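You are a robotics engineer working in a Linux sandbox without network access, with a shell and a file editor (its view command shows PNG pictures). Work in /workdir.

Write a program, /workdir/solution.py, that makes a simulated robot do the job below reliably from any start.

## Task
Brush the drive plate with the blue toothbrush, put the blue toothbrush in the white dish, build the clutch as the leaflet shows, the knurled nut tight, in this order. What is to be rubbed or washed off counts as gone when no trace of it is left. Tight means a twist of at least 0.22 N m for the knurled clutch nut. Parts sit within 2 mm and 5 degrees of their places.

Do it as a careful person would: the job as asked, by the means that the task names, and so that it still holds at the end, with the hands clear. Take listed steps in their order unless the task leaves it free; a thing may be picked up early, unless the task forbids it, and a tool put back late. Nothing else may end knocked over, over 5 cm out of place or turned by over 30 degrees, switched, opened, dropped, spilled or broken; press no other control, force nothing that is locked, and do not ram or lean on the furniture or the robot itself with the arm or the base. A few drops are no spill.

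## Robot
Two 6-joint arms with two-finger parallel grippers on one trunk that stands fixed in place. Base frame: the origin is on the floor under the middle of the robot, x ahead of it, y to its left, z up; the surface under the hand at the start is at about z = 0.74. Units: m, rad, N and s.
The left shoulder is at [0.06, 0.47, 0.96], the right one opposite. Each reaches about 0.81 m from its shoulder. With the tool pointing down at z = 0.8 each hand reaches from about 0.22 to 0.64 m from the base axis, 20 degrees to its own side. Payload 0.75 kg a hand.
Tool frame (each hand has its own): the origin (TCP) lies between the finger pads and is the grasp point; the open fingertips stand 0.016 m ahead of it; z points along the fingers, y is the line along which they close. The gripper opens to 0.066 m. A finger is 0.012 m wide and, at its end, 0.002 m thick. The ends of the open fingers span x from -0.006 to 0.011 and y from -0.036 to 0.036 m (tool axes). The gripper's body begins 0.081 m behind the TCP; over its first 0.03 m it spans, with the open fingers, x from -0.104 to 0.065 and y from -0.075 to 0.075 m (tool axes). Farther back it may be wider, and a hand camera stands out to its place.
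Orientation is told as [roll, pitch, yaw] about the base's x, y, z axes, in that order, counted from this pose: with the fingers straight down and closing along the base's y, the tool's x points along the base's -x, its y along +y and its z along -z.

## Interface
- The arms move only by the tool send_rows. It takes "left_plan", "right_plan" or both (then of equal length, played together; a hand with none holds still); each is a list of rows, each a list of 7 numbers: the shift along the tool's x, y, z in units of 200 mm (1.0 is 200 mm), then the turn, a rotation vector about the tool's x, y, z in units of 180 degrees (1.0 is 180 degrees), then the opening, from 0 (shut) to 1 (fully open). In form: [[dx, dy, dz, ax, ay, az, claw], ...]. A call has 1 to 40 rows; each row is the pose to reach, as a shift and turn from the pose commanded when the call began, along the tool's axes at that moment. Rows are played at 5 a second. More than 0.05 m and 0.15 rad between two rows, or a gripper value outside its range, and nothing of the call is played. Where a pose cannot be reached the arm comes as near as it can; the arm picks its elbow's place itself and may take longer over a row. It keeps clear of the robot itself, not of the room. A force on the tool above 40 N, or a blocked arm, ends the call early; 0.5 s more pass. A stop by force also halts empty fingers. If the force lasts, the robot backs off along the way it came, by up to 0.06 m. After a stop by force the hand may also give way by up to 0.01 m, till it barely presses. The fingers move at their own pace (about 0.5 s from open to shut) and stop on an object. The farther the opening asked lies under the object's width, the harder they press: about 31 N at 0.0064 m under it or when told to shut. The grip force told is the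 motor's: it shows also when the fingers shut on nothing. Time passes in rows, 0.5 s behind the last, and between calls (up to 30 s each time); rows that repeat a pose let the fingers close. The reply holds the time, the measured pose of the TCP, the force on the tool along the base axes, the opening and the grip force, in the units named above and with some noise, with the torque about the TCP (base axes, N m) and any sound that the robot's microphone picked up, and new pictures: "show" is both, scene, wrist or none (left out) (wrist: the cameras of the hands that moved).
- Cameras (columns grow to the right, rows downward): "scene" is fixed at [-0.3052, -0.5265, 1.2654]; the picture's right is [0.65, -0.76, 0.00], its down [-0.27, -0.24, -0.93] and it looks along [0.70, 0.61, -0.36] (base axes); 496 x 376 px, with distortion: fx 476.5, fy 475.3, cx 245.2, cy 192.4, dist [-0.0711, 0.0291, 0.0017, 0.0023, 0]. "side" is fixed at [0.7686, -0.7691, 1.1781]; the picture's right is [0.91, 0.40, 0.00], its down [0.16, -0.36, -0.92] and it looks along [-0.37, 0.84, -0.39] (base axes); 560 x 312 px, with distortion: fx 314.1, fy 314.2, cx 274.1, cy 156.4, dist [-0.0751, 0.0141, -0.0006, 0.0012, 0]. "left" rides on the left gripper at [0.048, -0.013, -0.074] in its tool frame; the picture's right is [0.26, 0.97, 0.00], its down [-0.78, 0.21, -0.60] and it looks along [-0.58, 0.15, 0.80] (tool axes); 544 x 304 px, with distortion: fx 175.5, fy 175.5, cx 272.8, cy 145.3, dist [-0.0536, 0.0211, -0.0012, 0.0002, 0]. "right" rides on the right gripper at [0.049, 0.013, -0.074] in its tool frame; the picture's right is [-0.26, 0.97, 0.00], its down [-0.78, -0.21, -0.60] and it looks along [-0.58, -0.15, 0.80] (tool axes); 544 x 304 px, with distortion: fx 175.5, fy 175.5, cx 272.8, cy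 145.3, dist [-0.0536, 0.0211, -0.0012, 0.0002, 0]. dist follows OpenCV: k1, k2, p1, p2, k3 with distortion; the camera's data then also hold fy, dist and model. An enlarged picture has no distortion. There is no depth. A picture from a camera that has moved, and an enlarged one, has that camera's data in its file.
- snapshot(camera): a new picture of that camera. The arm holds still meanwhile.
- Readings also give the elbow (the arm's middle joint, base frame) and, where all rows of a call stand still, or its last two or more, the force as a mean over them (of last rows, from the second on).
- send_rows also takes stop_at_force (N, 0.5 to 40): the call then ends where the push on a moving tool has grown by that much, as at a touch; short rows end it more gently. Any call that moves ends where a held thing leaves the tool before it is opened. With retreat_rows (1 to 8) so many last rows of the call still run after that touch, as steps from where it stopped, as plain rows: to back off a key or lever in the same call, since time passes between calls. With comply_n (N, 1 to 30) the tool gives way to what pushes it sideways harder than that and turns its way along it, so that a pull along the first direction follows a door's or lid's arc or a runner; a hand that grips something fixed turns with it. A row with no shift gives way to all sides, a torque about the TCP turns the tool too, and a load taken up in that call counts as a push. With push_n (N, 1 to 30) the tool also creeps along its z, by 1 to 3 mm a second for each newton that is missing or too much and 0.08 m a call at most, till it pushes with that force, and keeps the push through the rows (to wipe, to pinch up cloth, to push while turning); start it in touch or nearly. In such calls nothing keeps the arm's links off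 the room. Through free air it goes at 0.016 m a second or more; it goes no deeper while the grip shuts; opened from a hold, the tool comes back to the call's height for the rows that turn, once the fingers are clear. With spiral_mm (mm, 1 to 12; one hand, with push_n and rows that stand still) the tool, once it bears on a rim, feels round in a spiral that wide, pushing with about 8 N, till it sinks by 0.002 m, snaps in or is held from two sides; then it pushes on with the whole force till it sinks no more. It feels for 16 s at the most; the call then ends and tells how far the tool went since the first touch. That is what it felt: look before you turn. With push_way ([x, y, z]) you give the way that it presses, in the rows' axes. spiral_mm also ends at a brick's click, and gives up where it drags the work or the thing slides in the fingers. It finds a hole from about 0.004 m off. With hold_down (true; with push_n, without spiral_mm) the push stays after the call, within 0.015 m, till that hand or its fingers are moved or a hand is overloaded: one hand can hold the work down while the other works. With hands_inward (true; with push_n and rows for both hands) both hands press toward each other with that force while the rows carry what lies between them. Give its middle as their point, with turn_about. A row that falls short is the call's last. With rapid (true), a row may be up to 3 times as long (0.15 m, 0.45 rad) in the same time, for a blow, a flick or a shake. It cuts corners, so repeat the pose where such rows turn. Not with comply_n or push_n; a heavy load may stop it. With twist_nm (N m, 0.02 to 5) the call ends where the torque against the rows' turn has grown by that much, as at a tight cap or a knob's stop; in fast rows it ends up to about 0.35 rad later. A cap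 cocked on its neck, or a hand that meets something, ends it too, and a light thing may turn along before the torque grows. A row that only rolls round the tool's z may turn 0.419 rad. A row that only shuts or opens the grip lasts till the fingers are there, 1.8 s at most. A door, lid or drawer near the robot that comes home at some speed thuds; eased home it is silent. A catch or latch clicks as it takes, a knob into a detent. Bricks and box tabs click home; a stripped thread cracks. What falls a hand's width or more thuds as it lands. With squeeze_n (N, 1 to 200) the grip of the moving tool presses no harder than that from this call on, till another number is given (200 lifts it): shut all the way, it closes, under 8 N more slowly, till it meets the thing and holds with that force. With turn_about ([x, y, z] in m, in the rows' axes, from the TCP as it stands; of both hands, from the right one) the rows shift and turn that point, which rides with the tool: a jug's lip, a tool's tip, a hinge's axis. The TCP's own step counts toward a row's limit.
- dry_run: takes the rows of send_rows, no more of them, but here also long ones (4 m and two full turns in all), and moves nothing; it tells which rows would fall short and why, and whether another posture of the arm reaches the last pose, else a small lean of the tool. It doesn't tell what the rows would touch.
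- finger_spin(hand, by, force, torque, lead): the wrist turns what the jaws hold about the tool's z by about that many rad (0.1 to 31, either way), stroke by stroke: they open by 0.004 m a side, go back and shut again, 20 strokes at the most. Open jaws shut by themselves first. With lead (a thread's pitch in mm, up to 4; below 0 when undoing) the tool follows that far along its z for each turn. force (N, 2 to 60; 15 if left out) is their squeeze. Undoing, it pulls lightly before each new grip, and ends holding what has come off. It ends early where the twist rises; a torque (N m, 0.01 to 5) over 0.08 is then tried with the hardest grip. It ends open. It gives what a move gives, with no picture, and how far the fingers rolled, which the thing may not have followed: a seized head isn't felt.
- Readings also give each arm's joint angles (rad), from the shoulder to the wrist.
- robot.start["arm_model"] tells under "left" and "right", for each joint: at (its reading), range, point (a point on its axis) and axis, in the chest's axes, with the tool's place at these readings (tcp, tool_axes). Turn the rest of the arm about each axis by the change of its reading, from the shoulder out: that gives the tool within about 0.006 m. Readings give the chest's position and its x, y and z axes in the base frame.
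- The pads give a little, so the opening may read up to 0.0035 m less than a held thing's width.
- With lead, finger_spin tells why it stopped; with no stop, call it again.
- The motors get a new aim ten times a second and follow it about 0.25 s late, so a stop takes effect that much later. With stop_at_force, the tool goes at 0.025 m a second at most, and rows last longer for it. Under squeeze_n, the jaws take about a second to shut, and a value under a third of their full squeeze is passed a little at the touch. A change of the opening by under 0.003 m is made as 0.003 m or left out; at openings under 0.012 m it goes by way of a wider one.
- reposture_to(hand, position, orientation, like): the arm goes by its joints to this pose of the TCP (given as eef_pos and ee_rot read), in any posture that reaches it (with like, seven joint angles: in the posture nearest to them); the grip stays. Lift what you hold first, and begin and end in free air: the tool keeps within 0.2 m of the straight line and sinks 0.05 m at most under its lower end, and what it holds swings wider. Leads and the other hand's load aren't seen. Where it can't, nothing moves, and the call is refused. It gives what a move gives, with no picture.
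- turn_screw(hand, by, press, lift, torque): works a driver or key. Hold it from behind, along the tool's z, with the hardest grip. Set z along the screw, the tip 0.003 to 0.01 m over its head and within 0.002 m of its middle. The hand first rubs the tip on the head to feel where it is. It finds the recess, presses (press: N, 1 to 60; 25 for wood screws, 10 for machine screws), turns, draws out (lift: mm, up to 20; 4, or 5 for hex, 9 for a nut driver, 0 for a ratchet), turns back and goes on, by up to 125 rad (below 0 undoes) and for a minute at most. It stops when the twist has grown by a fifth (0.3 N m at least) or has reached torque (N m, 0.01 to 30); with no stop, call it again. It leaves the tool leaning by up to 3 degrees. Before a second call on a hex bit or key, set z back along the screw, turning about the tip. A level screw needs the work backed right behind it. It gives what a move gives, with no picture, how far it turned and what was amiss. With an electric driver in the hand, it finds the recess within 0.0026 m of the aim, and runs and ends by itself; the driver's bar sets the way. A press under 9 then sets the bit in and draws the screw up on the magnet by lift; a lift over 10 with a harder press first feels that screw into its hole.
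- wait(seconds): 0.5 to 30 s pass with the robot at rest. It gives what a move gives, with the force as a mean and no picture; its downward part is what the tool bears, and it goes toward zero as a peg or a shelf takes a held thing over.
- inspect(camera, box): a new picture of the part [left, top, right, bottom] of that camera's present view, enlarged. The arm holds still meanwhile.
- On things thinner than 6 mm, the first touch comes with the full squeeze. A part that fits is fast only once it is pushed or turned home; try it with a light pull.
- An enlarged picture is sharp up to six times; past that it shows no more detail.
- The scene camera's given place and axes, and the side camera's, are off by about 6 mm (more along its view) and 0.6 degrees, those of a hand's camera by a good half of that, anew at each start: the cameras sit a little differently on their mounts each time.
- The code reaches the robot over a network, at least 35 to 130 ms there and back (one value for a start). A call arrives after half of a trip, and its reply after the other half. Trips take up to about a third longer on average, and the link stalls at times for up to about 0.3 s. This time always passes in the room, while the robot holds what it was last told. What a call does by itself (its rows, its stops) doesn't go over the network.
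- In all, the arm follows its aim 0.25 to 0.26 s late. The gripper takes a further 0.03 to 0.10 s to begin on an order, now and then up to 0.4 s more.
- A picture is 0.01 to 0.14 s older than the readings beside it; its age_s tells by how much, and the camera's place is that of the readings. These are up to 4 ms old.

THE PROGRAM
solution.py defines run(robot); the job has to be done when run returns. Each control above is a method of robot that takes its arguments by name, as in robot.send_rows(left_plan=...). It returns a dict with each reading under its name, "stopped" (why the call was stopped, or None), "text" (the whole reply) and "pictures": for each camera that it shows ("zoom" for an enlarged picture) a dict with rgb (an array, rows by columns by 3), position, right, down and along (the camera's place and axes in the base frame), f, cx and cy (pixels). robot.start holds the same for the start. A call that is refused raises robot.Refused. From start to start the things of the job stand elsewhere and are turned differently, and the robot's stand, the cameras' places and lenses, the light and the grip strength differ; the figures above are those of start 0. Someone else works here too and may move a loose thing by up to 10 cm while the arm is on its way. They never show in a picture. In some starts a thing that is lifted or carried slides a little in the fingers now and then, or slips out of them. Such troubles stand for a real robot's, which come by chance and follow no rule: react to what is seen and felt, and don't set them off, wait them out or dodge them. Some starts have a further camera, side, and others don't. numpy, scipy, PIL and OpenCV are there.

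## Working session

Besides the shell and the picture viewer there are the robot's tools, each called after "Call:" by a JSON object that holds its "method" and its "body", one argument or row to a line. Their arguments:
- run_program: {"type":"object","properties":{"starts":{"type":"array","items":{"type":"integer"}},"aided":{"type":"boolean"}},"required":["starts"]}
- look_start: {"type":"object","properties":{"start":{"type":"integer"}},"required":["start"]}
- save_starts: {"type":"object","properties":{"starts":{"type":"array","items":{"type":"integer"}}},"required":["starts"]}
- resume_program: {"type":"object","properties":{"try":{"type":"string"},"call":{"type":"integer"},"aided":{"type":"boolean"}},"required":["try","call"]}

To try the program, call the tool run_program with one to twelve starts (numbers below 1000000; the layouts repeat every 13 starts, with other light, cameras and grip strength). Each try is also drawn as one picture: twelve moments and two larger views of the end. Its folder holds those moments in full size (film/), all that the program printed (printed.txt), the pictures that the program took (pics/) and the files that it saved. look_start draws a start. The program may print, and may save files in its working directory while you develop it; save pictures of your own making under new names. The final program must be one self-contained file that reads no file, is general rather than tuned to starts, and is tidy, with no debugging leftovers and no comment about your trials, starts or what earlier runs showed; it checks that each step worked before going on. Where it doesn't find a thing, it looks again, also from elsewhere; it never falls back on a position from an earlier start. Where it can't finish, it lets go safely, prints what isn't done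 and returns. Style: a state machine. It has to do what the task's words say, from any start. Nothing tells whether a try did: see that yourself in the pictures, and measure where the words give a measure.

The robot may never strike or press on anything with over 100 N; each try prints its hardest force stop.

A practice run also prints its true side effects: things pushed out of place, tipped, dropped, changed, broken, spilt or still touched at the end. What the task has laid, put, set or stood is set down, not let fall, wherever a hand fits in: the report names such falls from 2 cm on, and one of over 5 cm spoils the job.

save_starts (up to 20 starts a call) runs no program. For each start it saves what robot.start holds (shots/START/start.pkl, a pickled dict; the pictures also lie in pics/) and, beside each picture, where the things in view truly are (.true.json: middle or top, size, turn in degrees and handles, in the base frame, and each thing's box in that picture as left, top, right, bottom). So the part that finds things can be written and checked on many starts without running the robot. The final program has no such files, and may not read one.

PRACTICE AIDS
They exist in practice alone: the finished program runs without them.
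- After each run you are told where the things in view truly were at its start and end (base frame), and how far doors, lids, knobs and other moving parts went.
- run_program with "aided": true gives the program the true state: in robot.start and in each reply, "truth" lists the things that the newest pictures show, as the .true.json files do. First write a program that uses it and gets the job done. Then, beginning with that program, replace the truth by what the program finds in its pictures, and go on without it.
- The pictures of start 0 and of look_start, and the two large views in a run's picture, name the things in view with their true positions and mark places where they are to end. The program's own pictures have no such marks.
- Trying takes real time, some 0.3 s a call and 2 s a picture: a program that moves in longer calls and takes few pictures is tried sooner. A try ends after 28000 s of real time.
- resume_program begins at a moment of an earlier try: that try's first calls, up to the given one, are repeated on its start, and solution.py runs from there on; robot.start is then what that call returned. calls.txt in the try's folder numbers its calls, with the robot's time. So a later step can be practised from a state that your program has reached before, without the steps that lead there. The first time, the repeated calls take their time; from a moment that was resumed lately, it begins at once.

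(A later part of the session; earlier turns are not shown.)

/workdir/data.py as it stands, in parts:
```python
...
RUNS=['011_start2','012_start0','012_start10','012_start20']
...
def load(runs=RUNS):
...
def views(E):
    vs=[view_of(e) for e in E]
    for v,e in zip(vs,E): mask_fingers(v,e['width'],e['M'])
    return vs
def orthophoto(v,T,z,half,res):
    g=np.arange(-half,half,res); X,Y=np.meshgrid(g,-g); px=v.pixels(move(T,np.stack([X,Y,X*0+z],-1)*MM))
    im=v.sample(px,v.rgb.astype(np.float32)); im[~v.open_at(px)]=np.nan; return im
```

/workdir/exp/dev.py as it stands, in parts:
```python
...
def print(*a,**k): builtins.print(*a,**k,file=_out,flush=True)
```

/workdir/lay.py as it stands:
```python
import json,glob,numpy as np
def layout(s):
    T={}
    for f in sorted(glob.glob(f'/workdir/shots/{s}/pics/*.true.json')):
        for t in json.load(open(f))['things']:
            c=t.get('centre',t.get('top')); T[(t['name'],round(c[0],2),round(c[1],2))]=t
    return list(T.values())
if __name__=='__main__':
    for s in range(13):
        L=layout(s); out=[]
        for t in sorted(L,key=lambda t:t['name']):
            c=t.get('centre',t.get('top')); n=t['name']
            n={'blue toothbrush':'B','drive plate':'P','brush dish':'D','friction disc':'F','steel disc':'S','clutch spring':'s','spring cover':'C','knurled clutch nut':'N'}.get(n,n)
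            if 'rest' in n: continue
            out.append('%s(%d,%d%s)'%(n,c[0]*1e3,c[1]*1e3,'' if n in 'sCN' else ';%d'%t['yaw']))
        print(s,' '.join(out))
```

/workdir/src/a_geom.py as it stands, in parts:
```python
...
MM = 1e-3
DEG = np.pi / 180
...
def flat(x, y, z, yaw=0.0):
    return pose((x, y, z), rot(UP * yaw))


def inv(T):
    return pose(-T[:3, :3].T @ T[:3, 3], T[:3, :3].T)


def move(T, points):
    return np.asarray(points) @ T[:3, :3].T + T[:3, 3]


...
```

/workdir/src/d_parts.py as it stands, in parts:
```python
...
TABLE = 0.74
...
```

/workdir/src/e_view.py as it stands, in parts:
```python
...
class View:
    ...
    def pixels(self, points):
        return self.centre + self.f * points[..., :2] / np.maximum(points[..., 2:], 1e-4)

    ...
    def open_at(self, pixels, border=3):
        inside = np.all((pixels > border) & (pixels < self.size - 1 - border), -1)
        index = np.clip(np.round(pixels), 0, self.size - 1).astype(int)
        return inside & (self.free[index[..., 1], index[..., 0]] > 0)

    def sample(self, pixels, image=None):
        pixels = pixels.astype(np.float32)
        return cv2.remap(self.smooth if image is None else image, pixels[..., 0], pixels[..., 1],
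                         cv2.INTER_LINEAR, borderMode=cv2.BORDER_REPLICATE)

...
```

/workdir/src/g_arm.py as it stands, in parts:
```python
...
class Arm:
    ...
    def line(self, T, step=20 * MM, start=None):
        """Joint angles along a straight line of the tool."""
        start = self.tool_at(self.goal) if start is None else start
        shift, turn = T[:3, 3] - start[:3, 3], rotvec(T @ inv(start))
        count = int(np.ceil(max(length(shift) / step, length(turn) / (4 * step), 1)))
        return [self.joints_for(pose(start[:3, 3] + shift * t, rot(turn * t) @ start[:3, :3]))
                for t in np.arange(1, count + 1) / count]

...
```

```bash
cd /workdir; cat mont.py; python3 mont.py 4 0.7 $(for s in 0 1 2 3 4 5 6 7 8 9 10 11; do echo shots/$s/pics/000_left.png; done); cat data.py | head -60; cat o3.py
```

```text
import sys,cv2,numpy as np,os
def mont(files,out,cols=3,scale=1.0):
    ims=[]
    for f in files:
        im=cv2.imread(f)
        if scale!=1: im=cv2.resize(im,None,fx=scale,fy=scale,interpolation=cv2.INTER_CUBIC if scale>1 else cv2.INTER_AREA)
        cv2.putText(im,os.path.basename(f)[:-4],(3,14),0,0.5,(0,255,255),1)
        ims.append(im)
    h=max(i.shape[0] for i in ims); w=max(i.shape[1] for i in ims)
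    ims=[np.pad(i,((0,h-i.shape[0]),(0,w-i.shape[1]),(0,0))) for i in ims]
    while len(ims)%cols: ims.append(ims[0]*0)
    cv2.imwrite(out,np.vstack([np.hstack(ims[i:i+cols]) for i in range(0,len(ims),cols)]))
if __name__=='__main__':
    mont(sys.argv[3:],'/workdir/v/a.png',int(sys.argv[1]),float(sys.argv[2]))
from bundle import *
import pickle,inspect
np.set_printoptions(precision=2,suppress=True,linewidth=170)
RUNS=['011_start2','012_start0','012_start10','012_start20']
def view_of(e):
    t=e['told']; v=View(dict(rgb=e['rgb'],f=e['f'],cx=e['c'][0],cy=e['c'][1],position=t[:3,3],right=t[:3,0],down=t[:3,1],along=t[:3,2])); v.q=e['q']; return v
def load(runs=RUNS):
    out=[]
    for r in runs:
        log,moves,model=pickle.load(open(f'runs/{r}/log.pkl','rb')); mount={}
        for e in log:
            e['run']=r; e['model']=model[e['hand']]
            if e['tag']=='fingers': mount[e['hand']]=inv(e['T'])
            e['M']=mount[e['hand']]; out.append(e)
    return out
def views(E):
    vs=[view_of(e) for e in E]
    for v,e in zip(vs,E): mask_fingers(v,e['width'],e['M'])
    return vs
def orthophoto(v,T,z,half,res):
    g=np.arange(-half,half,res); X,Y=np.meshgrid(g,-g); px=v.pixels(move(T,np.stack([X,Y,X*0+z],-1)*MM))
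    im=v.sample(px,v.rgb.astype(np.float32)); im[~v.open_at(px)]=np.nan; return im
from data import *
import warnings,sys; warnings.simplefilter('ignore')
def nb(a,s):
    m=np.isfinite(a).astype(np.float32); return np.where(m>0,cv2.GaussianBlur(np.nan_to_num(a),(0,0),s)/cv2.GaussianBlur(m,(0,0),s),np.nan)
ims=[]
for r in sys.argv[1:]:
    E=[e for e in pickle.load(open(f'runs/{r}/log.pkl','rb'))['log'] if e['tag']=='drive plate']; vs=views(E)
    o=[orthophoto(v,e['Ts'][0],6.15,66,.3) for v,e in zip(vs,E)]
    R=[np.log(nb(b,4)+3)-np.log(nb(a,4)+3) for a,b in zip(o[:5],o[5:])]
    R=[x-np.nanmedian(x,(0,1)) for x in R]
    ims=[np.nan_to_num(128+350*x) for x in R+[np.nanmedian(R,0)]]
cv2.imwrite('v/a.png',(np.vstack([np.hstack(ims[:3]),np.hstack(ims[3:])])[:,:,::-1]).clip(0,255).astype(np.uint8))
```

View /workdir/v/a.png

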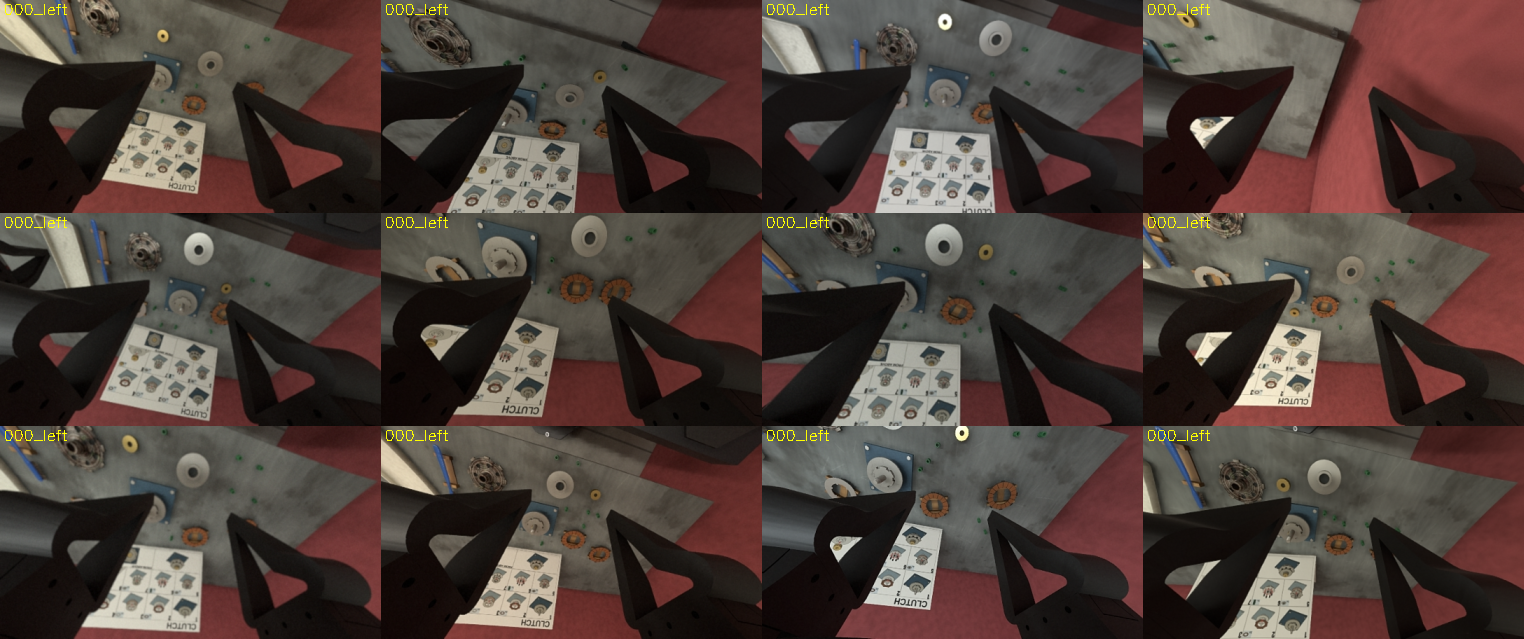

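```bash
cd /workdir; ls runs/020_start7 | tr '\n' ' '; python3 mont.py 3 1 $(ls runs/020_start7/d*_{brush,dish,overbrush,heldbrush,dishafter}.png | head -9)
```

```text
calls.txt d001_survey.png d002_survey.png d003_survey.png d004_survey.png d005_survey.png d006_survey.png d007_survey.png d008_survey.png d009_survey.png d010_survey.png d011_survey.png d012_survey.png d013_before.png d014_before.png d015_driveplate.png d016_driveplate.png d017_driveplate.png d018_driveplate.png d019_driveplate.png d020_brush.png d021_brush.png d022_brush.png d023_brush.png d024_dish.png d025_dish.png d026_overbrush.png d027_heldbrush.png d028_heldside.png d029_probed.png d030_held.png d031_between.png d032_held.png d033_between.png d034_held.png d035_between.png d036_dishafter.png d037_driveplate.png d038_driveplate.png d039_driveplate.png d040_driveplate.png d041_driveplate.png d042_after.png d043_after.png film film.png log.pkl out.txt pics printed.txt solution.py 
```

View /workdir/v/a.png

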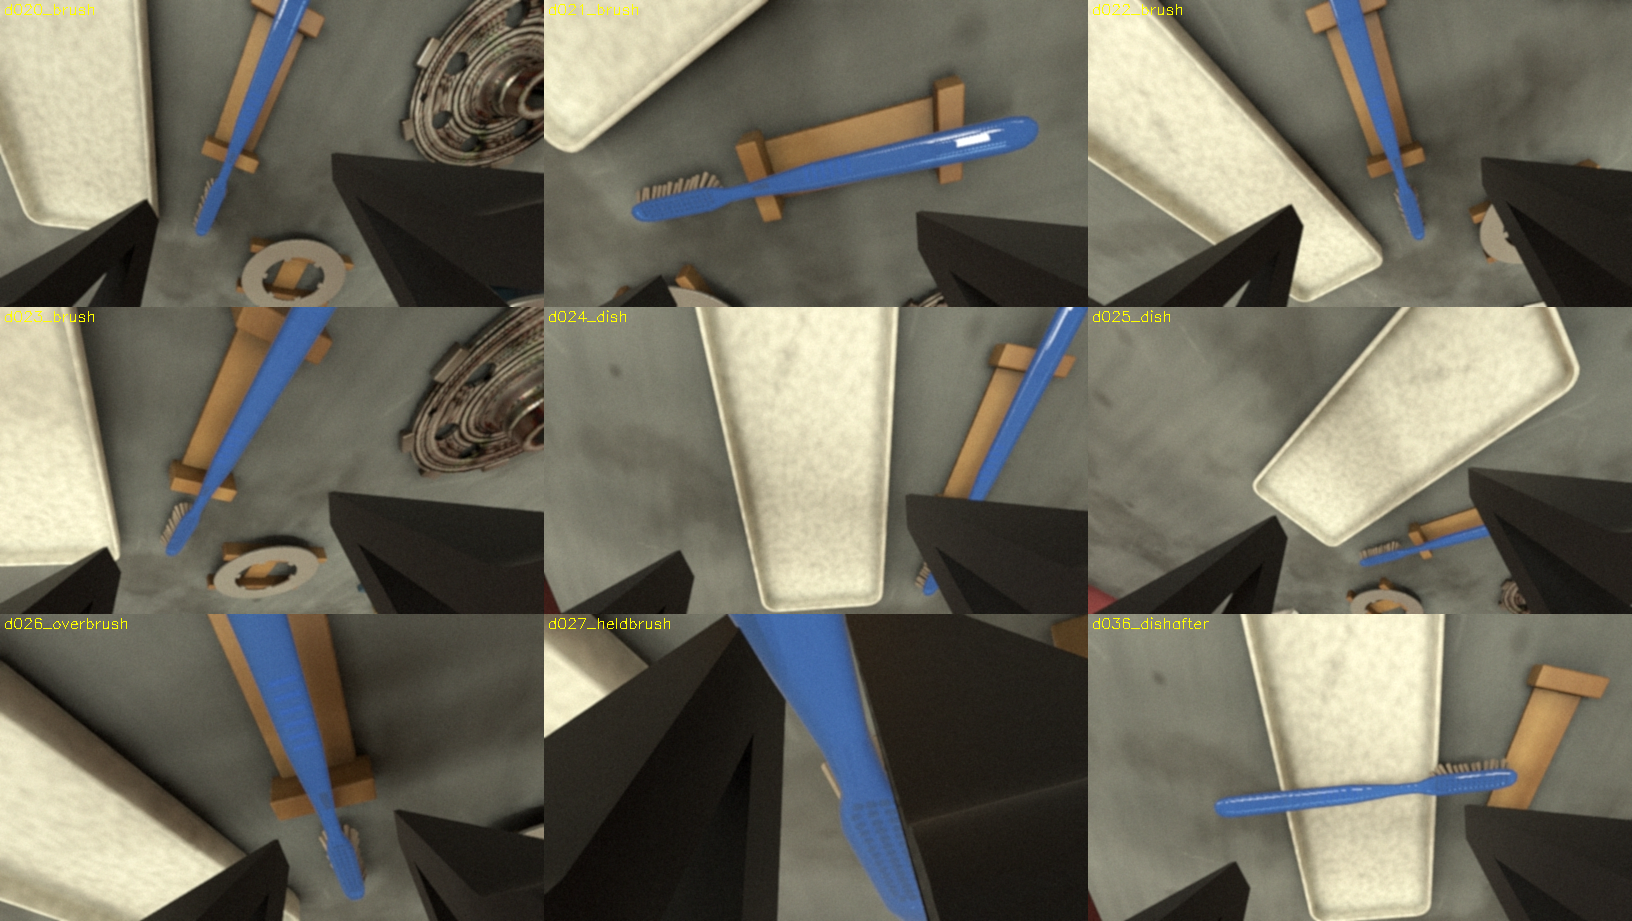

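```bash
cd /workdir; head -30 runs/020_start7/out.txt | cut -c1-330; cat > b1.py <<'E'
from data import *
import sys
r=sys.argv[1]; d=pickle.load(open(f'runs/{r}/log.pkl','rb')); E=[e for e in d['log'] if e['tag'] in('brush','overbrush')]; vs=views(E)
tr=d['start']['truth']; tr=tr if isinstance(tr,list) else tr['things']
b=[t for t in tr if t['name']=='blue toothbrush'][0]; print(b); print([t for t in tr if 'rest' in t['name'] or 'dish' in t['name']])
B=flat(*(np.array(b['centre'])+d['gauge']),b['yaw']*DEG); B[2,3]=TABLE
ims=[]
for v,e in zip(vs,E):
    X,Y=np.meshgrid(np.arange(-110,110,1/6),-np.arange(-22,22,1/6)); px=v.pixels(move(inv(e['cam'])@B,np.stack([X,Y,X*0+float(sys.argv[2])],-1)*MM))
    im=v.sample(px,v.rgb.astype(np.float32)); im[~v.open_at(px)]=0; im=im.astype(np.uint8)[:,:,::-1].copy()
    for x in range(-100,101,10): cv2.line(im,((x+110)*6,0),((x+110)*6,12 if x%50 else 25),(0,255,255),1)
    for y in range(-20,21,10): cv2.line(im,(0,(y+22)*6),(12,(y+22)*6),(0,255,255),1)
    print((inv(B)@e['cam'])[:3,3]*1e3); ims.append(im)
cv2.imwrite('v/a.png',np.vstack(ims[:4]))
E
python3 b1.py 020_start7 19
```

```text
 sight drive plate 0.30 0.74 249 innov [ 6.74  7.55  1.77  2.91 -4.33  1.33]
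 sight drive plate 0.31 0.67 214 innov [ 1.6  -0.64  0.71 -0.79  0.78 -0.26]
 sight drive plate 0.37 0.76 262 innov [-1.56  1.22 -0.78  0.49 -0.19 -0.02]
 sight drive plate 0.36 0.69 220 innov [-0.81 -0.94  0.4  -0.54  0.54 -0.29]
 sight drive plate 0.38 0.75 235 innov [-0.5  -0.21 -0.04  0.25 -0.02 -0.01]
gauge [ 15.93 -10.44  -0.06] 120.49675843645025
brush {'name': 'blue toothbrush', 'centre': [0.438, -0.199, 0.755], 'size': [0.19, 0.016, 0.015], 'yaw': -2.0, 'tilt': 177, 'foot_top_z': [0.744, 0.766]}
at grasp [-0.78 -0.29 -0.78]
closed 0.0086 [{'name': 'blue toothbrush', 'centre': [0.438, -0.196, 0.755], 'size': [0.19, 0.016, 0.015], 'yaw': 0.0, 'tilt': 176, 'foot_top_z': [0.744, 0.765]}]
lifted 0.0084 [{'name': 'blue toothbrush', 'centre': [0.437, -0.195, 0.802], 'size': [0.19, 0.016, 0.015], 'yaw': 0.0, 'tilt': 175, 'foot_top_z': [0.791, 0.814]}] [ 453.16 -208.81  802.69   -0.11    0.47   -1.79]
lane 0.0 0.05 True 118.7
  probe 0.01 [-0.3  49.    9.81] [1.4 1.7 2. ] [-0.1   0.02  0.02] 0.0084 
    [([0.275, -0.082, 0.763], 174)]
  probe 0.008 [-0.54 49.06  8.11] [ 0.6 -0.2  2.3] [-0.15  0.09  0.01] 0.0084 
    [([0.275, -0.082, 0.762], 174)]
  probe 0.006 [-0.85 48.92  6.06] [-0.2  0.1  3. ] [-0.06  0.01  0.03] 0.0084 
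    [([0.275, -0.083, 0.76], 174)]
  probe 0.004 [-0.57 49.48  4.05] [-0.5 -0.7  2.9] [-0.05  0.02  0.03] 0.0084 
    [([0.274, -0.082, 0.758], 175)]
  probe 0.002 [-0.69 49.37  2.24] [ 0.  -1.3  2.2] [-0.07  0.01 -0.01] 0.0084 
    [([0.274, -0.082, 0.756], 175)]
  probe 0 [-0.72 49.36  0.69] [-0.1 -1.   3.2] [-0.07  0.03 -0.04] 0.0084 
    [([0.274, -0.082, 0.754], 175)]
  probe 0.004 [-2.4  48.63  0.6 ] [ 0.6  0.9 -4.3] [ 0.13 -0.09  0.  ] 0.0084 
    [([0.274, -0.084, 0.755], 175)]
  probe 0.01 [-3.22 48.41  5.75] [ 0.1  0.5 -5. ] [ 0.13 -0.07  0.06] 0.0084 
    [([0.274, -0.084, 0.76], 175)]
  down [-1.07 49.88  2.96] [-0.6 -1.5  1.7] [ 0.04 -0.06  0.03] 0.0084 
  rubbed [-1.36 48.58  3.64] [-2.4 -3.7  0.5] [ 0.08 -0.07  0.02] 0.0084 
    [([0.276, -0.083, 0.772], 54.0, 175), ([0.358, -0.05, 0.757], 122.0, 0)]
{'name': 'blue toothbrush', 'centre': [0.438, -0.199, 0.755], 'size': [0.19, 0.016, 0.015], 'yaw': -2.0, 'tilt': 177, 'foot_top_z': [0.744, 0.766]}
[{'name': 'brush dish', 'top': [0.439, -0.312, 0.744], 'size': [0.094, 0.234], 'yaw': -78.0}, {'name': 'brush rest', 'centre': [0.416, -0.198, 0.748], 'size': [0.097, 0.04, 0.016], 'yaw': -2.0, 'tilt': 0, 'foot_top_z': [0.74, 0.756]}]
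[-50.72 -21.28 196.48]
[-43.53 -72.8  183.55]
[-67.95   5.06 192.04]
[-117.26  -68.37  149.63]
[-63.06  14.08 109.9 ]
```

View /workdir/v/a.png

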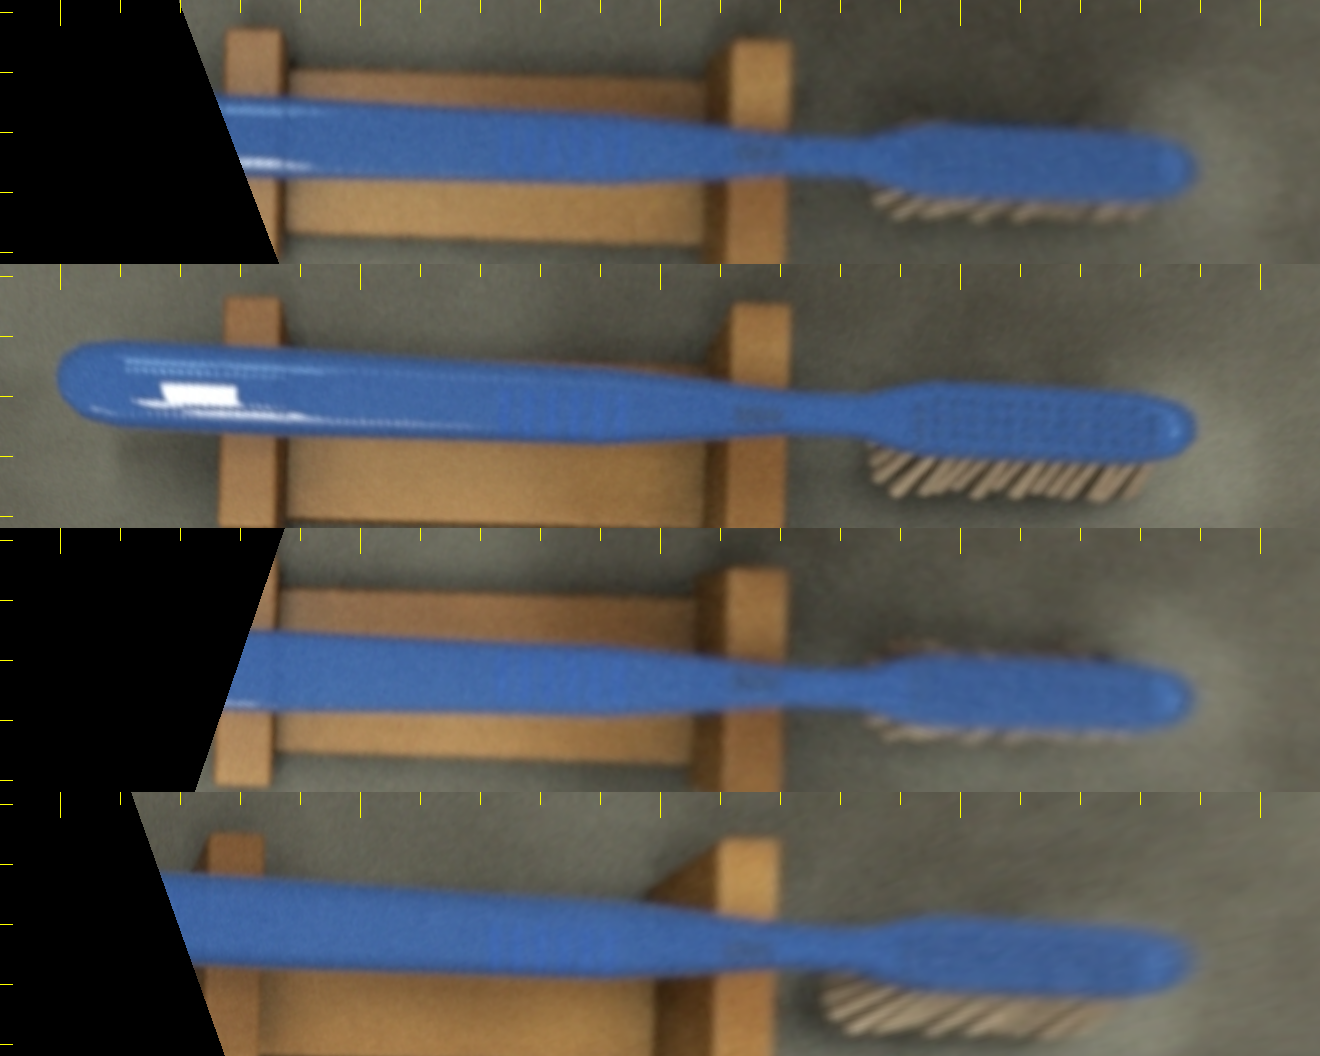

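```bash
cd /workdir; sed -n 31,100p runs/020_start7/out.txt | cut -c1-170 | grep -v '^lane' | head -56; echo; sed -n 7,50p runs/020_start10/out.txt | cut -c1-220; python3 o3.py 020_start7
```

```text
  down [-2.52 35.65  1.33] [-0.3 -1.5  2.2] [-0.1   0.09 -0.02] 0.0084 
  rubbed [-0.67 36.44  3.38] [-2.2 -3.6  1.1] [ 0.11 -0.06  0.03] 0.0084 
    [([0.286, -0.089, 0.772], 54.0, 174), ([0.358, -0.05, 0.757], 122.0, 0)]
  down [-1.77 25.52  2.59] [-0.7  0.3  0.9] [-0.17  0.09  0.05] 0.0084 
  rubbed [-0.87 26.61  3.53] [-2.9 -3.6  0.9] [ 0.1  -0.13 -0.01] 0.0084 
    [([0.294, -0.096, 0.772], 55.0, 174), ([0.358, -0.05, 0.757], 122.0, 0)]
  down [ -1.65 -25.24   2.33] [ 0.3 -0.3  1.6] [-0.11  0.09  0.03] 0.0084 
  rubbed [  0.09 -24.69   2.73] [-3.5 -3.7  1. ] [ 0.11 -0.04 -0.04] 0.0084 
    [([0.335, -0.124, 0.771], 55.0, 174), ([0.356, -0.05, 0.757], 122.0, 0)]
  down [  0.08 -37.21   3.15] [1.  0.5 2. ] [-0.13  0.11  0.03] 0.0084 
  rubbed [ -1.53 -36.75   3.15] [-2.9 -3.5  1.1] [ 0.14 -0.1  -0.03] 0.0084 
    [([0.342, -0.132, 0.771], 55.0, 173), ([0.356, -0.05, 0.757], 122.0, 0)]
  down [ -0.74 -48.14   3.49] [0.4 0.7 1.7] [-0.12  0.08  0.03] 0.0084 
  rubbed [ -1.73 -49.04   3.44] [-3.9 -3.2  0.7] [ 0.04 -0.09 -0.03] 0.0084 
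    [([0.353, -0.14, 0.771], 55.0, 174), ([0.356, -0.05, 0.757], 122.0, 0)]
  down [ -1.83 -23.25   0.4 ] [-2.  -0.3  2.8] [-0.1   0.18  0.05] 0.0084 
  rubbed [ -1.5  -24.42   2.09] [-3.7 -3.6  0.6] [ 0.02 -0.12 -0.06] 0.0084 
    [([0.399, -0.115, 0.768], 105.0, 172), ([0.356, -0.05, 0.757], 122.0, 0)]
  down [ -1.9  -36.25   2.81] [-0.2 -1.2  1.3] [-0.03  0.14  0.04] 0.0084 
  rubbed [  0.01 -36.68   4.26] [-5.  -2.3  0.3] [ 0.09 -0.09 -0.07] 0.0084 
    [([0.412, -0.112, 0.768], 105.0, 172), ([0.356, -0.05, 0.757], 122.0, 0)]
  down [ -0.78 -47.75   0.76] [-2.4 -1.7  1.4] [-0.06  0.15  0.06] 0.0084 
  rubbed [  1.16 -50.3    3.39] [-4.8 -3.4  1. ] [ 0.1  -0.1  -0.04] 0.0084 
    [([0.422, -0.108, 0.767], 105.0, 171), ([0.356, -0.05, 0.757], 122.0, 0)]
  down [-1.13 25.76  3.39] [1.1 0.7 1. ] [-0.09  0.06 -0.06] 0.0084 
  rubbed [ 2.62 22.84  3.04] [-1.8 -4.9  1.6] [0.05 0.01 0.03] 0.0084 
    [([0.282, -0.032, 0.769], 4.0, 172), ([0.357, -0.051, 0.757], 122.0, 0)]
  down [-0.01 36.75  3.91] [-0.2  0.4  2. ] [-0.09  0.1  -0.09] 0.0084 
  rubbed [-0.11 35.6   2.18] [-2.2 -5.2  1.4] [ 0.13 -0.06  0.04] 0.0084 
    [([0.28, -0.021, 0.767], 5.0, 172), ([0.357, -0.051, 0.757], 122.0, 0)]
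  down [-2.   48.67  0.95] [-0.4 -1.7  1.3] [-0.1   0.08  0.  ] 0.0084 
  rubbed [ 0.81 48.99  2.97] [-2.  -7.   0.8] [ 0.12 -0.05  0.03] 0.0084 
    [([0.28, -0.008, 0.767], 4.0, 172), ([0.357, -0.051, 0.757], 122.0, 0)]
  near [-39.39  -0.67   3.38] [-2.7 -3.3  1.1] [ 0.1  -0.05 -0.01] 0.0084 
  near [-40.17  12.87   4.49] [-2.8 -3.5  0.8] [ 0.12 -0.08  0.04] 0.0084 
  near [-39.07 -11.45   3.7 ] [-1.5 -2.7  1.2] [ 0.08 -0.12  0.02] 0.0084 
[{'name': 'blue toothbrush', 'centre': [0.301, -0.15, 0.797], 'size': [0.19, 0.016, 0.015], 'yaw': 55.0, 'tilt': 171, 'foot_top_z': [0.781, 0.814]}] [ 315.21 -156.91  797
put [-9.2 -3.2 24.8] [{'name': 'blue toothbrush', 'centre': [0.449, -0.311, 0.764], 'size': [0.19, 0.016, 0.015], 'yaw': 104.0, 'tilt': 169, 'foot_top_z': [0.747, 0.78]}]
[{'name': 'blue toothbrush', 'centre': [0.449, -0.311, 0.763], 'size': [0.19, 0.016, 0.015], 'yaw': 105.0, 'tilt': 175, 'foot_top_z': [0.749, 0.778]}]
 sight drive plate 0.31 0.71 243 innov [-0.01  0.13 -0.08  0.19 -0.15 -1.53]
 sight drive plate 0.36 0.70 227 innov [ 1.24  0.43  0.17 -0.03  0.12 -0.08]
 sight drive plate 0.41 0.78 267 innov [-0.84  0.66 -0.19  0.13 -0.39 -0.04]
 sight drive plate 0.36 0.68 216 innov [-0.2  -0.56  0.09 -0.26  0.08 -0.05]
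 sight drive plate 0.39 0.76 240 innov [-0.15 -0.14 -0.11  0.22 -0.   -0.04]

brush {'name': 'blue toothbrush', 'centre': [0.355, -0.188, 0.755], 'size': [0.19, 0.016, 0.015], 'yaw': -2.0, 'tilt': 177, 'foot_top_z': [0.744, 0.766]}
at grasp [-0.92 -0.14 -1.05]
closed 0.0105 [{'name': 'blue toothbrush', 'centre': [0.355, -0.188, 0.755], 'size': [0.19, 0.016, 0.015], 'yaw': -2.0, 'tilt': 177, 'foot_top_z': [0.744, 0.766]}]
lifted 0.0105 [{'name': 'blue toothbrush', 'centre': [0.357, -0.186, 0.805], 'size': [0.19, 0.016, 0.015], 'yaw': -2.0, 'tilt': 177, 'foot_top_z': [0.794, 0.816]}] [ 361.35 -187.33  804.54   -0.21    0.07   -2.15]
lane 0.0 0.05 True 121.0
  probe 0.01 [-0.96 50.51  9.43] [-0.3 -0.4  2.2] [-0.14  0.03  0.02] 0.0101 
    [([0.255, -0.075, 0.765], 174)]
  probe 0.008 [-1.03 50.83  7.42] [-0.7 -1.8  1.4] [-0.11  0.01  0.03] 0.0101 
    [([0.255, -0.075, 0.763], 174)]
  probe 0.006 [-0.88 50.95  5.33] [0.1 0.3 1.8] [-0.1   0.01  0.03] 0.0101 
    [([0.256, -0.074, 0.761], 175)]
  probe 0.004 [-1.31 50.91  3.73] [ 0.6 -0.2  2.1] [-0.09 -0.03  0.05] 0.0097 
    [([0.255, -0.075, 0.76], 175)]
  probe 0.002 [-1.24 50.84  1.01] [-0.5 -0.6  2.1] [-0.05 -0.04  0.06] 0.0097 
    [([0.255, -0.075, 0.758], 176)]
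  probe 0 [-1.9  50.78 -1.32] [-1.  -1.3  2. ] [-0.1   0.    0.02] 0.0097 
    [([0.255, -0.075, 0.757], 176)]
  probe 0.004 [-2.23 50.19  1.07] [ 1.4  2.6 -2.8] [-0.12  0.08 -0.03] 0.0097 
    [([0.255, -0.076, 0.759], 176)]
  probe 0.01 [-0.39 50.55  6.93] [-0.3 -0.6 -3.1] [ 0.15 -0.03  0.  ] 0.0097 
    [([0.256, -0.074, 0.765], 176)]
  down [ 1.51 50.71  5.24] [0.8 1.3 1. ] [-0.14  0.04  0.02] 0.0097 
  rubbed [ 0.44 49.76  2.21] [-1.9 -3.8  1. ] [ 0.07 -0.09  0.03] 0.0097 
    [([0.257, -0.073, 0.776], 57.0, 176), ([0.337, -0.042, 0.757], -31.0, 0)]
lane 0.0 0.037 True 147.7
  down [-0.54 35.51  4.35] [0.4 1.1 1.3] [-0.19  0.05  0.  ] 0.0097 
  rubbed [ 1.68 38.58  4.26] [-1.7 -3.8  1.8] [ 0.11 -0.1  -0.04] 0.0097 
    [([0.266, -0.079, 0.777], 57.0, 173), ([0.337, -0.042, 0.757], -31.0, 0)]
lane 0.0 0.025 True 160.9
  down [-0.87 24.7   3.74] [1.3 0.3 2.5] [-0.17  0.04 -0.01] 0.0097 
  rubbed [ 1.34 25.71  6.7 ] [-2.3 -3.2  0.7] [ 0.12 -0.07 -0.03] 0.0097 
    [([0.277, -0.087, 0.777], 57.0, 173), ([0.337, -0.042, 0.757], -31.0, 0)]
lane 0.0 -0.025 True 176.1
  down [ -1.6  -24.84   1.79] [-0.8 -0.7  1.7] [-0.11  0.11 -0.07] 0.0097 
  rubbed [  0.65 -24.61   2.78] [-2.6 -3.6  1.2] [ 0.12 -0.05  0.  ] 0.009 
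    [([0.318, -0.114, 0.778], 56.0, 166), ([0.315, -0.072, 0.757], -48.0, 0)]
lane 0.0 -0.037 True 191.8
  down [  0.12 -37.44   3.1 ] [0.7 0.  1.9] [-0.11  0.1  -0.01] 0.009 
  rubbed [  1.34 -36.46   4.22] [-2.3 -3.1  1.7] [ 0.08 -0.1  -0.04] 0.009 
    [([0.307, -0.149, 0.779], 57.0, 165), ([0.315, -0.072, 0.757], -48.0, 0)]
lane 0.0 -0.05 True 205.9
  down [ -0.16 -49.58   3.04] [0.6 0.  1.6] [-0.12  0.09  0.01] 0.009 
  rubbed [  0.32 -49.55   3.42] [-2.8 -3.3  2.1] [ 0.11 -0.08  0.02] 0.009 
    [([0.318, -0.156, 0.78], 57.0, 165), ([0.315, -0.072, 0.757], -48.0, 0)]
```

View /workdir/v/a.png

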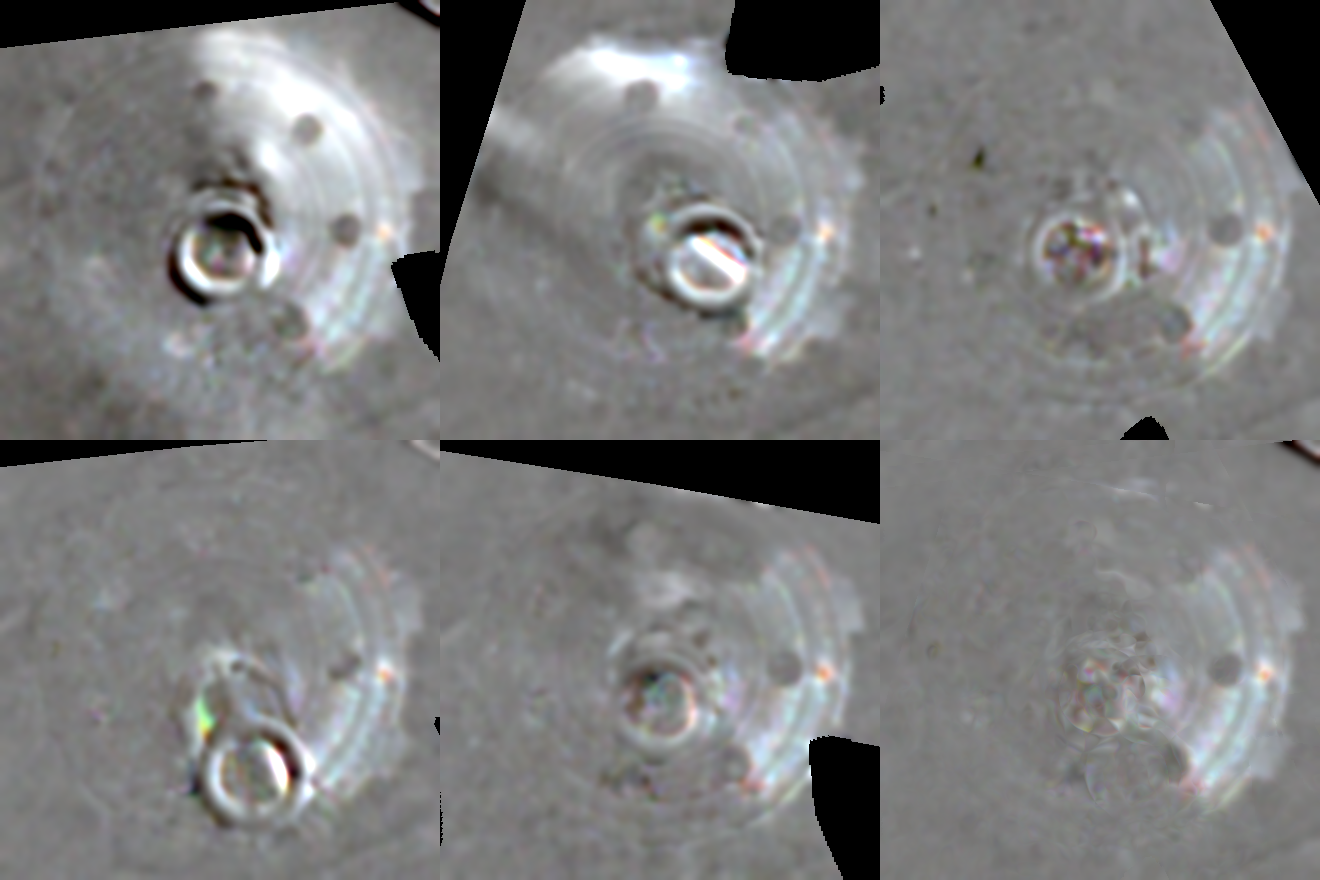

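```bash
cd /workdir; cat > o4.py <<'E'
from data import *
import warnings,sys; warnings.simplefilter('ignore')
def nb(a,s):
    m=np.isfinite(a).astype(np.float32); return np.where(m>0,cv2.GaussianBlur(np.nan_to_num(a),(0,0),s)/cv2.GaussianBlur(m,(0,0),s),np.nan)
sets=[]
for r,sl in(('020_start7',slice(0,5)),('020_start7',slice(5,10)),('020_start10',slice(0,5)),('020_start10',slice(5,10)),('020_start0',slice(0,2)),('020_start2',slice(0,2))):
    E=[e for e in pickle.load(open(f'runs/{r}/log.pkl','rb'))['log'] if e['tag']=='drive plate'][sl]; vs=views(E)
    if not E: continue
    sets.append((r,[orthophoto(v,e['Ts'][0],6.15,66,.45) for v,e in zip(vs,E)]))
g=np.arange(-66,66,.45); X,Y=np.meshgrid(g,-g); R=np.hypot(X,Y); ring=(R>26)&(R<56)
rows=[[],[],[]]
for r,o in sets:
    m=np.nanmedian(o,0); rows[0].append(np.nan_to_num(m*110/np.nanmean(m[ring])))
    c=np.nanmedian([np.log(nb(a,3)[...,0]+3)-np.log(nb(a,3)[...,2]+3) for a in o],0); c-=np.nanmedian(c[ring]); rows[1].append(np.nan_to_num(128+600*c)[...,None]*np.ones(3))
    l=np.nanmedian([np.log(nb(a,3)[...,1]+3)-np.nanmedian(np.log(nb(a,3)[...,1]+3)[ring]) for a in o],0); rows[2].append(np.nan_to_num(128+200*l)[...,None]*np.ones(3))
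cv2.imwrite('v/a.png',np.vstack([np.hstack(r) for r in rows])[:,:,::-1].clip(0,255).astype(np.uint8))
E
python3 o4.py
```

```text
(no output)
```

View /workdir/v/a.png

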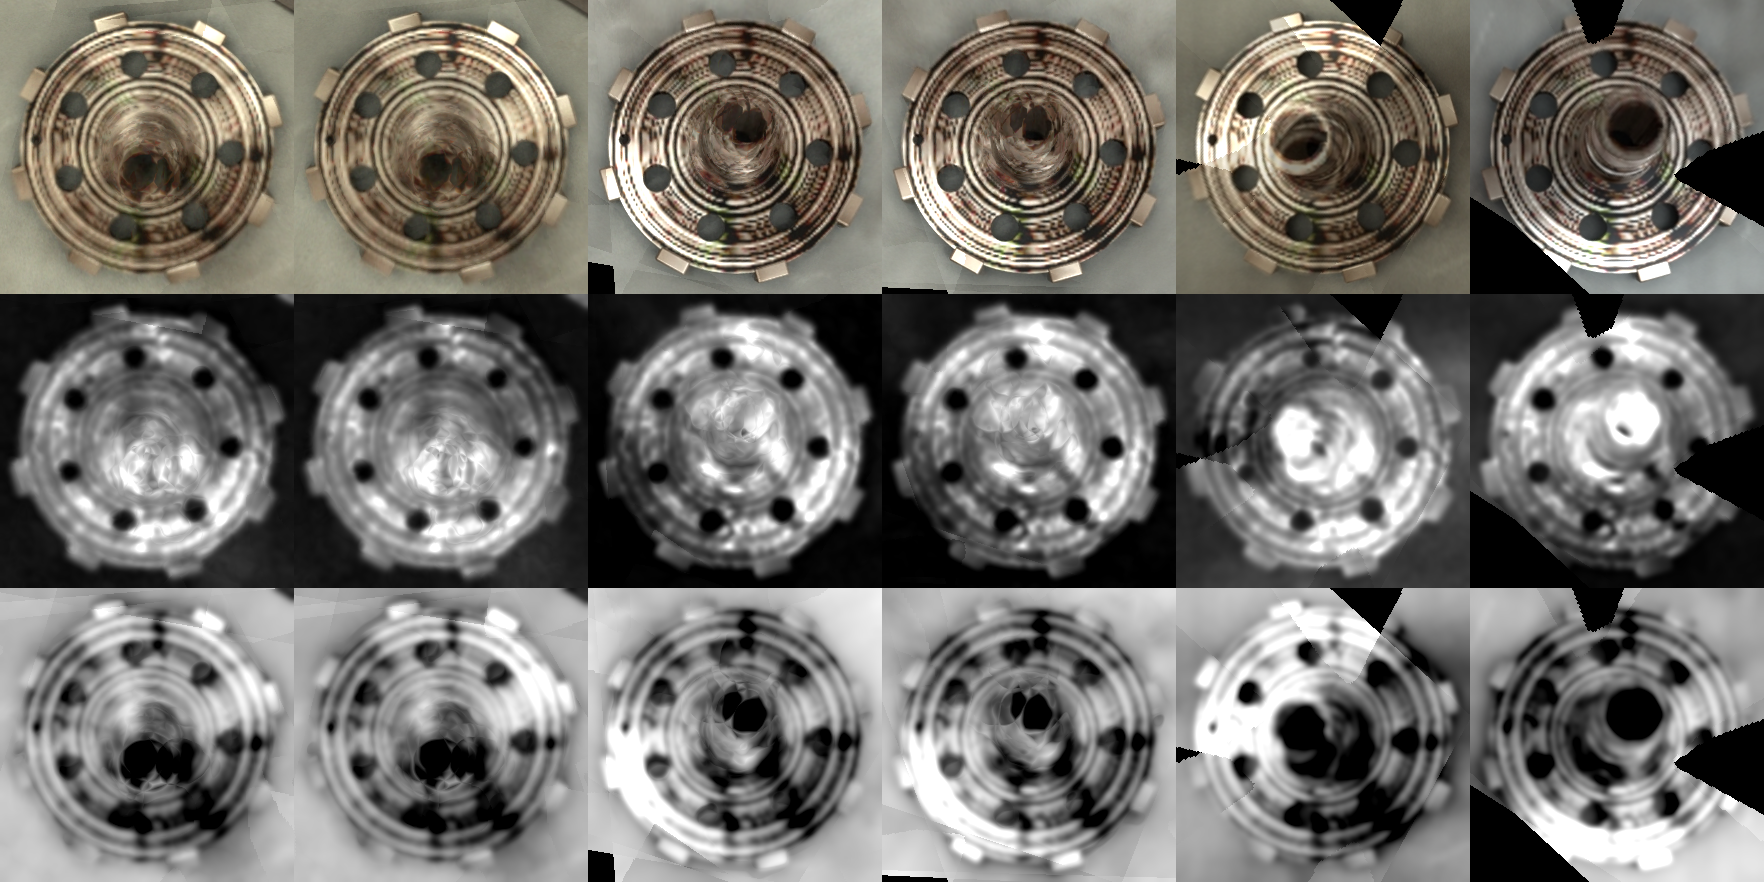

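```bash
cd /workdir; cat > b2.py <<'E'
from data import *
import warnings,sys; warnings.simplefilter('ignore')
L=load(); ims=[]
for r in RUNS:
    for tag in ('friction disc','steel disc'):
        E=[e for e in L if e['run']==r and tag in e['tag']][:3]; vs=views(E)
        for v,e in zip(vs,E):
            im=np.nan_to_num(orthophoto(v,e['T'],0,72,.4)).astype(np.uint8)[:,:,::-1].copy()
            for x in range(-70,71,10): cv2.line(im,(int((x+72)/.4),0),(int((x+72)/.4),6 if x%50 else 14),(0,255,255),1); cv2.line(im,(0,int((x+72)/.4)),(6 if x%50 else 14,int((x+72)/.4)),(0,255,255),1)
            ims.append(im)
print(len(ims),set(e['tag'] for e in L)); ims=ims[::max(1,len(ims)//8)][:8]
while len(ims)%4: ims.append(ims[0]*0)
cv2.imwrite('v/a.png',np.vstack([np.hstack(ims[i:i+4]) for i in range(0,len(ims),4)]))
E
python3 b2.py; python3 - <<'E'
import sys; sys.path.insert(0,'/workdir')
from lay import *
for s in (0,3,10):
    for t in layout(s):
        if 'rest' in t['name'] or 'disc' in t['name']: print(s,{k:v for k,v in t.items() if k in('name','centre','size','yaw','foot_top_z')})
E
```

```text
24 {'steel disc', 'knurled nut', 'jig', 'spring cover', 'friction disc', 'spring', 'fingers', 'drive plate'}
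0 {'name': 'friction disc', 'centre': [0.624, 0.383, 0.756], 'size': [0.109, 0.109, 0.004], 'yaw': -93.0, 'foot_top_z': [0.754, 0.758]}
0 {'name': 'steel disc', 'centre': [0.602, 0.032, 0.755], 'size': [0.1, 0.1, 0.002], 'yaw': -97.0, 'foot_top_z': [0.754, 0.756]}
0 {'name': 'friction disc', 'centre': [0.5, 0.594, 0.756], 'size': [0.109, 0.109, 0.004], 'yaw': -87.0, 'foot_top_z': [0.754, 0.758]}
0 {'name': 'brush rest', 'centre': [0.404, -0.091, 0.748], 'size': [0.097, 0.04, 0.016], 'yaw': 0.0, 'foot_top_z': [0.74, 0.756]}
3 {'name': 'friction disc', 'centre': [0.654, 0.312, 0.756], 'size': [0.109, 0.109, 0.004], 'yaw': -79.0, 'foot_top_z': [0.754, 0.758]}
3 {'name': 'steel disc', 'centre': [0.649, -0.062, 0.755], 'size': [0.1, 0.1, 0.002], 'yaw': -66.0, 'foot_top_z': [0.754, 0.756]}
3 {'name': 'friction disc', 'centre': [0.682, 0.483, 0.756], 'size': [0.109, 0.109, 0.004], 'yaw': -88.0, 'foot_top_z': [0.754, 0.758]}
3 {'name': 'brush rest', 'centre': [0.414, -0.188, 0.748], 'size': [0.097, 0.04, 0.016], 'yaw': -3.0, 'foot_top_z': [0.74, 0.756]}
3 {'name': 'wooden rest', 'centre': [0.649, -0.062, 0.747], 'size': [0.1, 0.064, 0.014], 'yaw': -66.0, 'foot_top_z': [0.74, 0.754]}
10 {'name': 'friction disc', 'centre': [0.549, 0.277, 0.756], 'size': [0.109, 0.109, 0.004], 'yaw': -75.0, 'foot_top_z': [0.754, 0.758]}
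10 {'name': 'steel disc', 'centre': [0.571, -0.051, 0.755], 'size': [0.1, 0.1, 0.002], 'yaw': -111.0, 'foot_top_z': [0.754, 0.756]}
10 {'name': 'friction disc', 'centre': [0.456, 0.501, 0.756], 'size': [0.109, 0.109, 0.004], 'yaw': -68.0, 'foot_top_z': [0.754, 0.758]}
10 {'name': 'brush rest', 'centre': [0.334, -0.187, 0.748], 'size': [0.097, 0.04, 0.016], 'yaw': -2.0, 'foot_top_z': [0.74, 0.756]}
```

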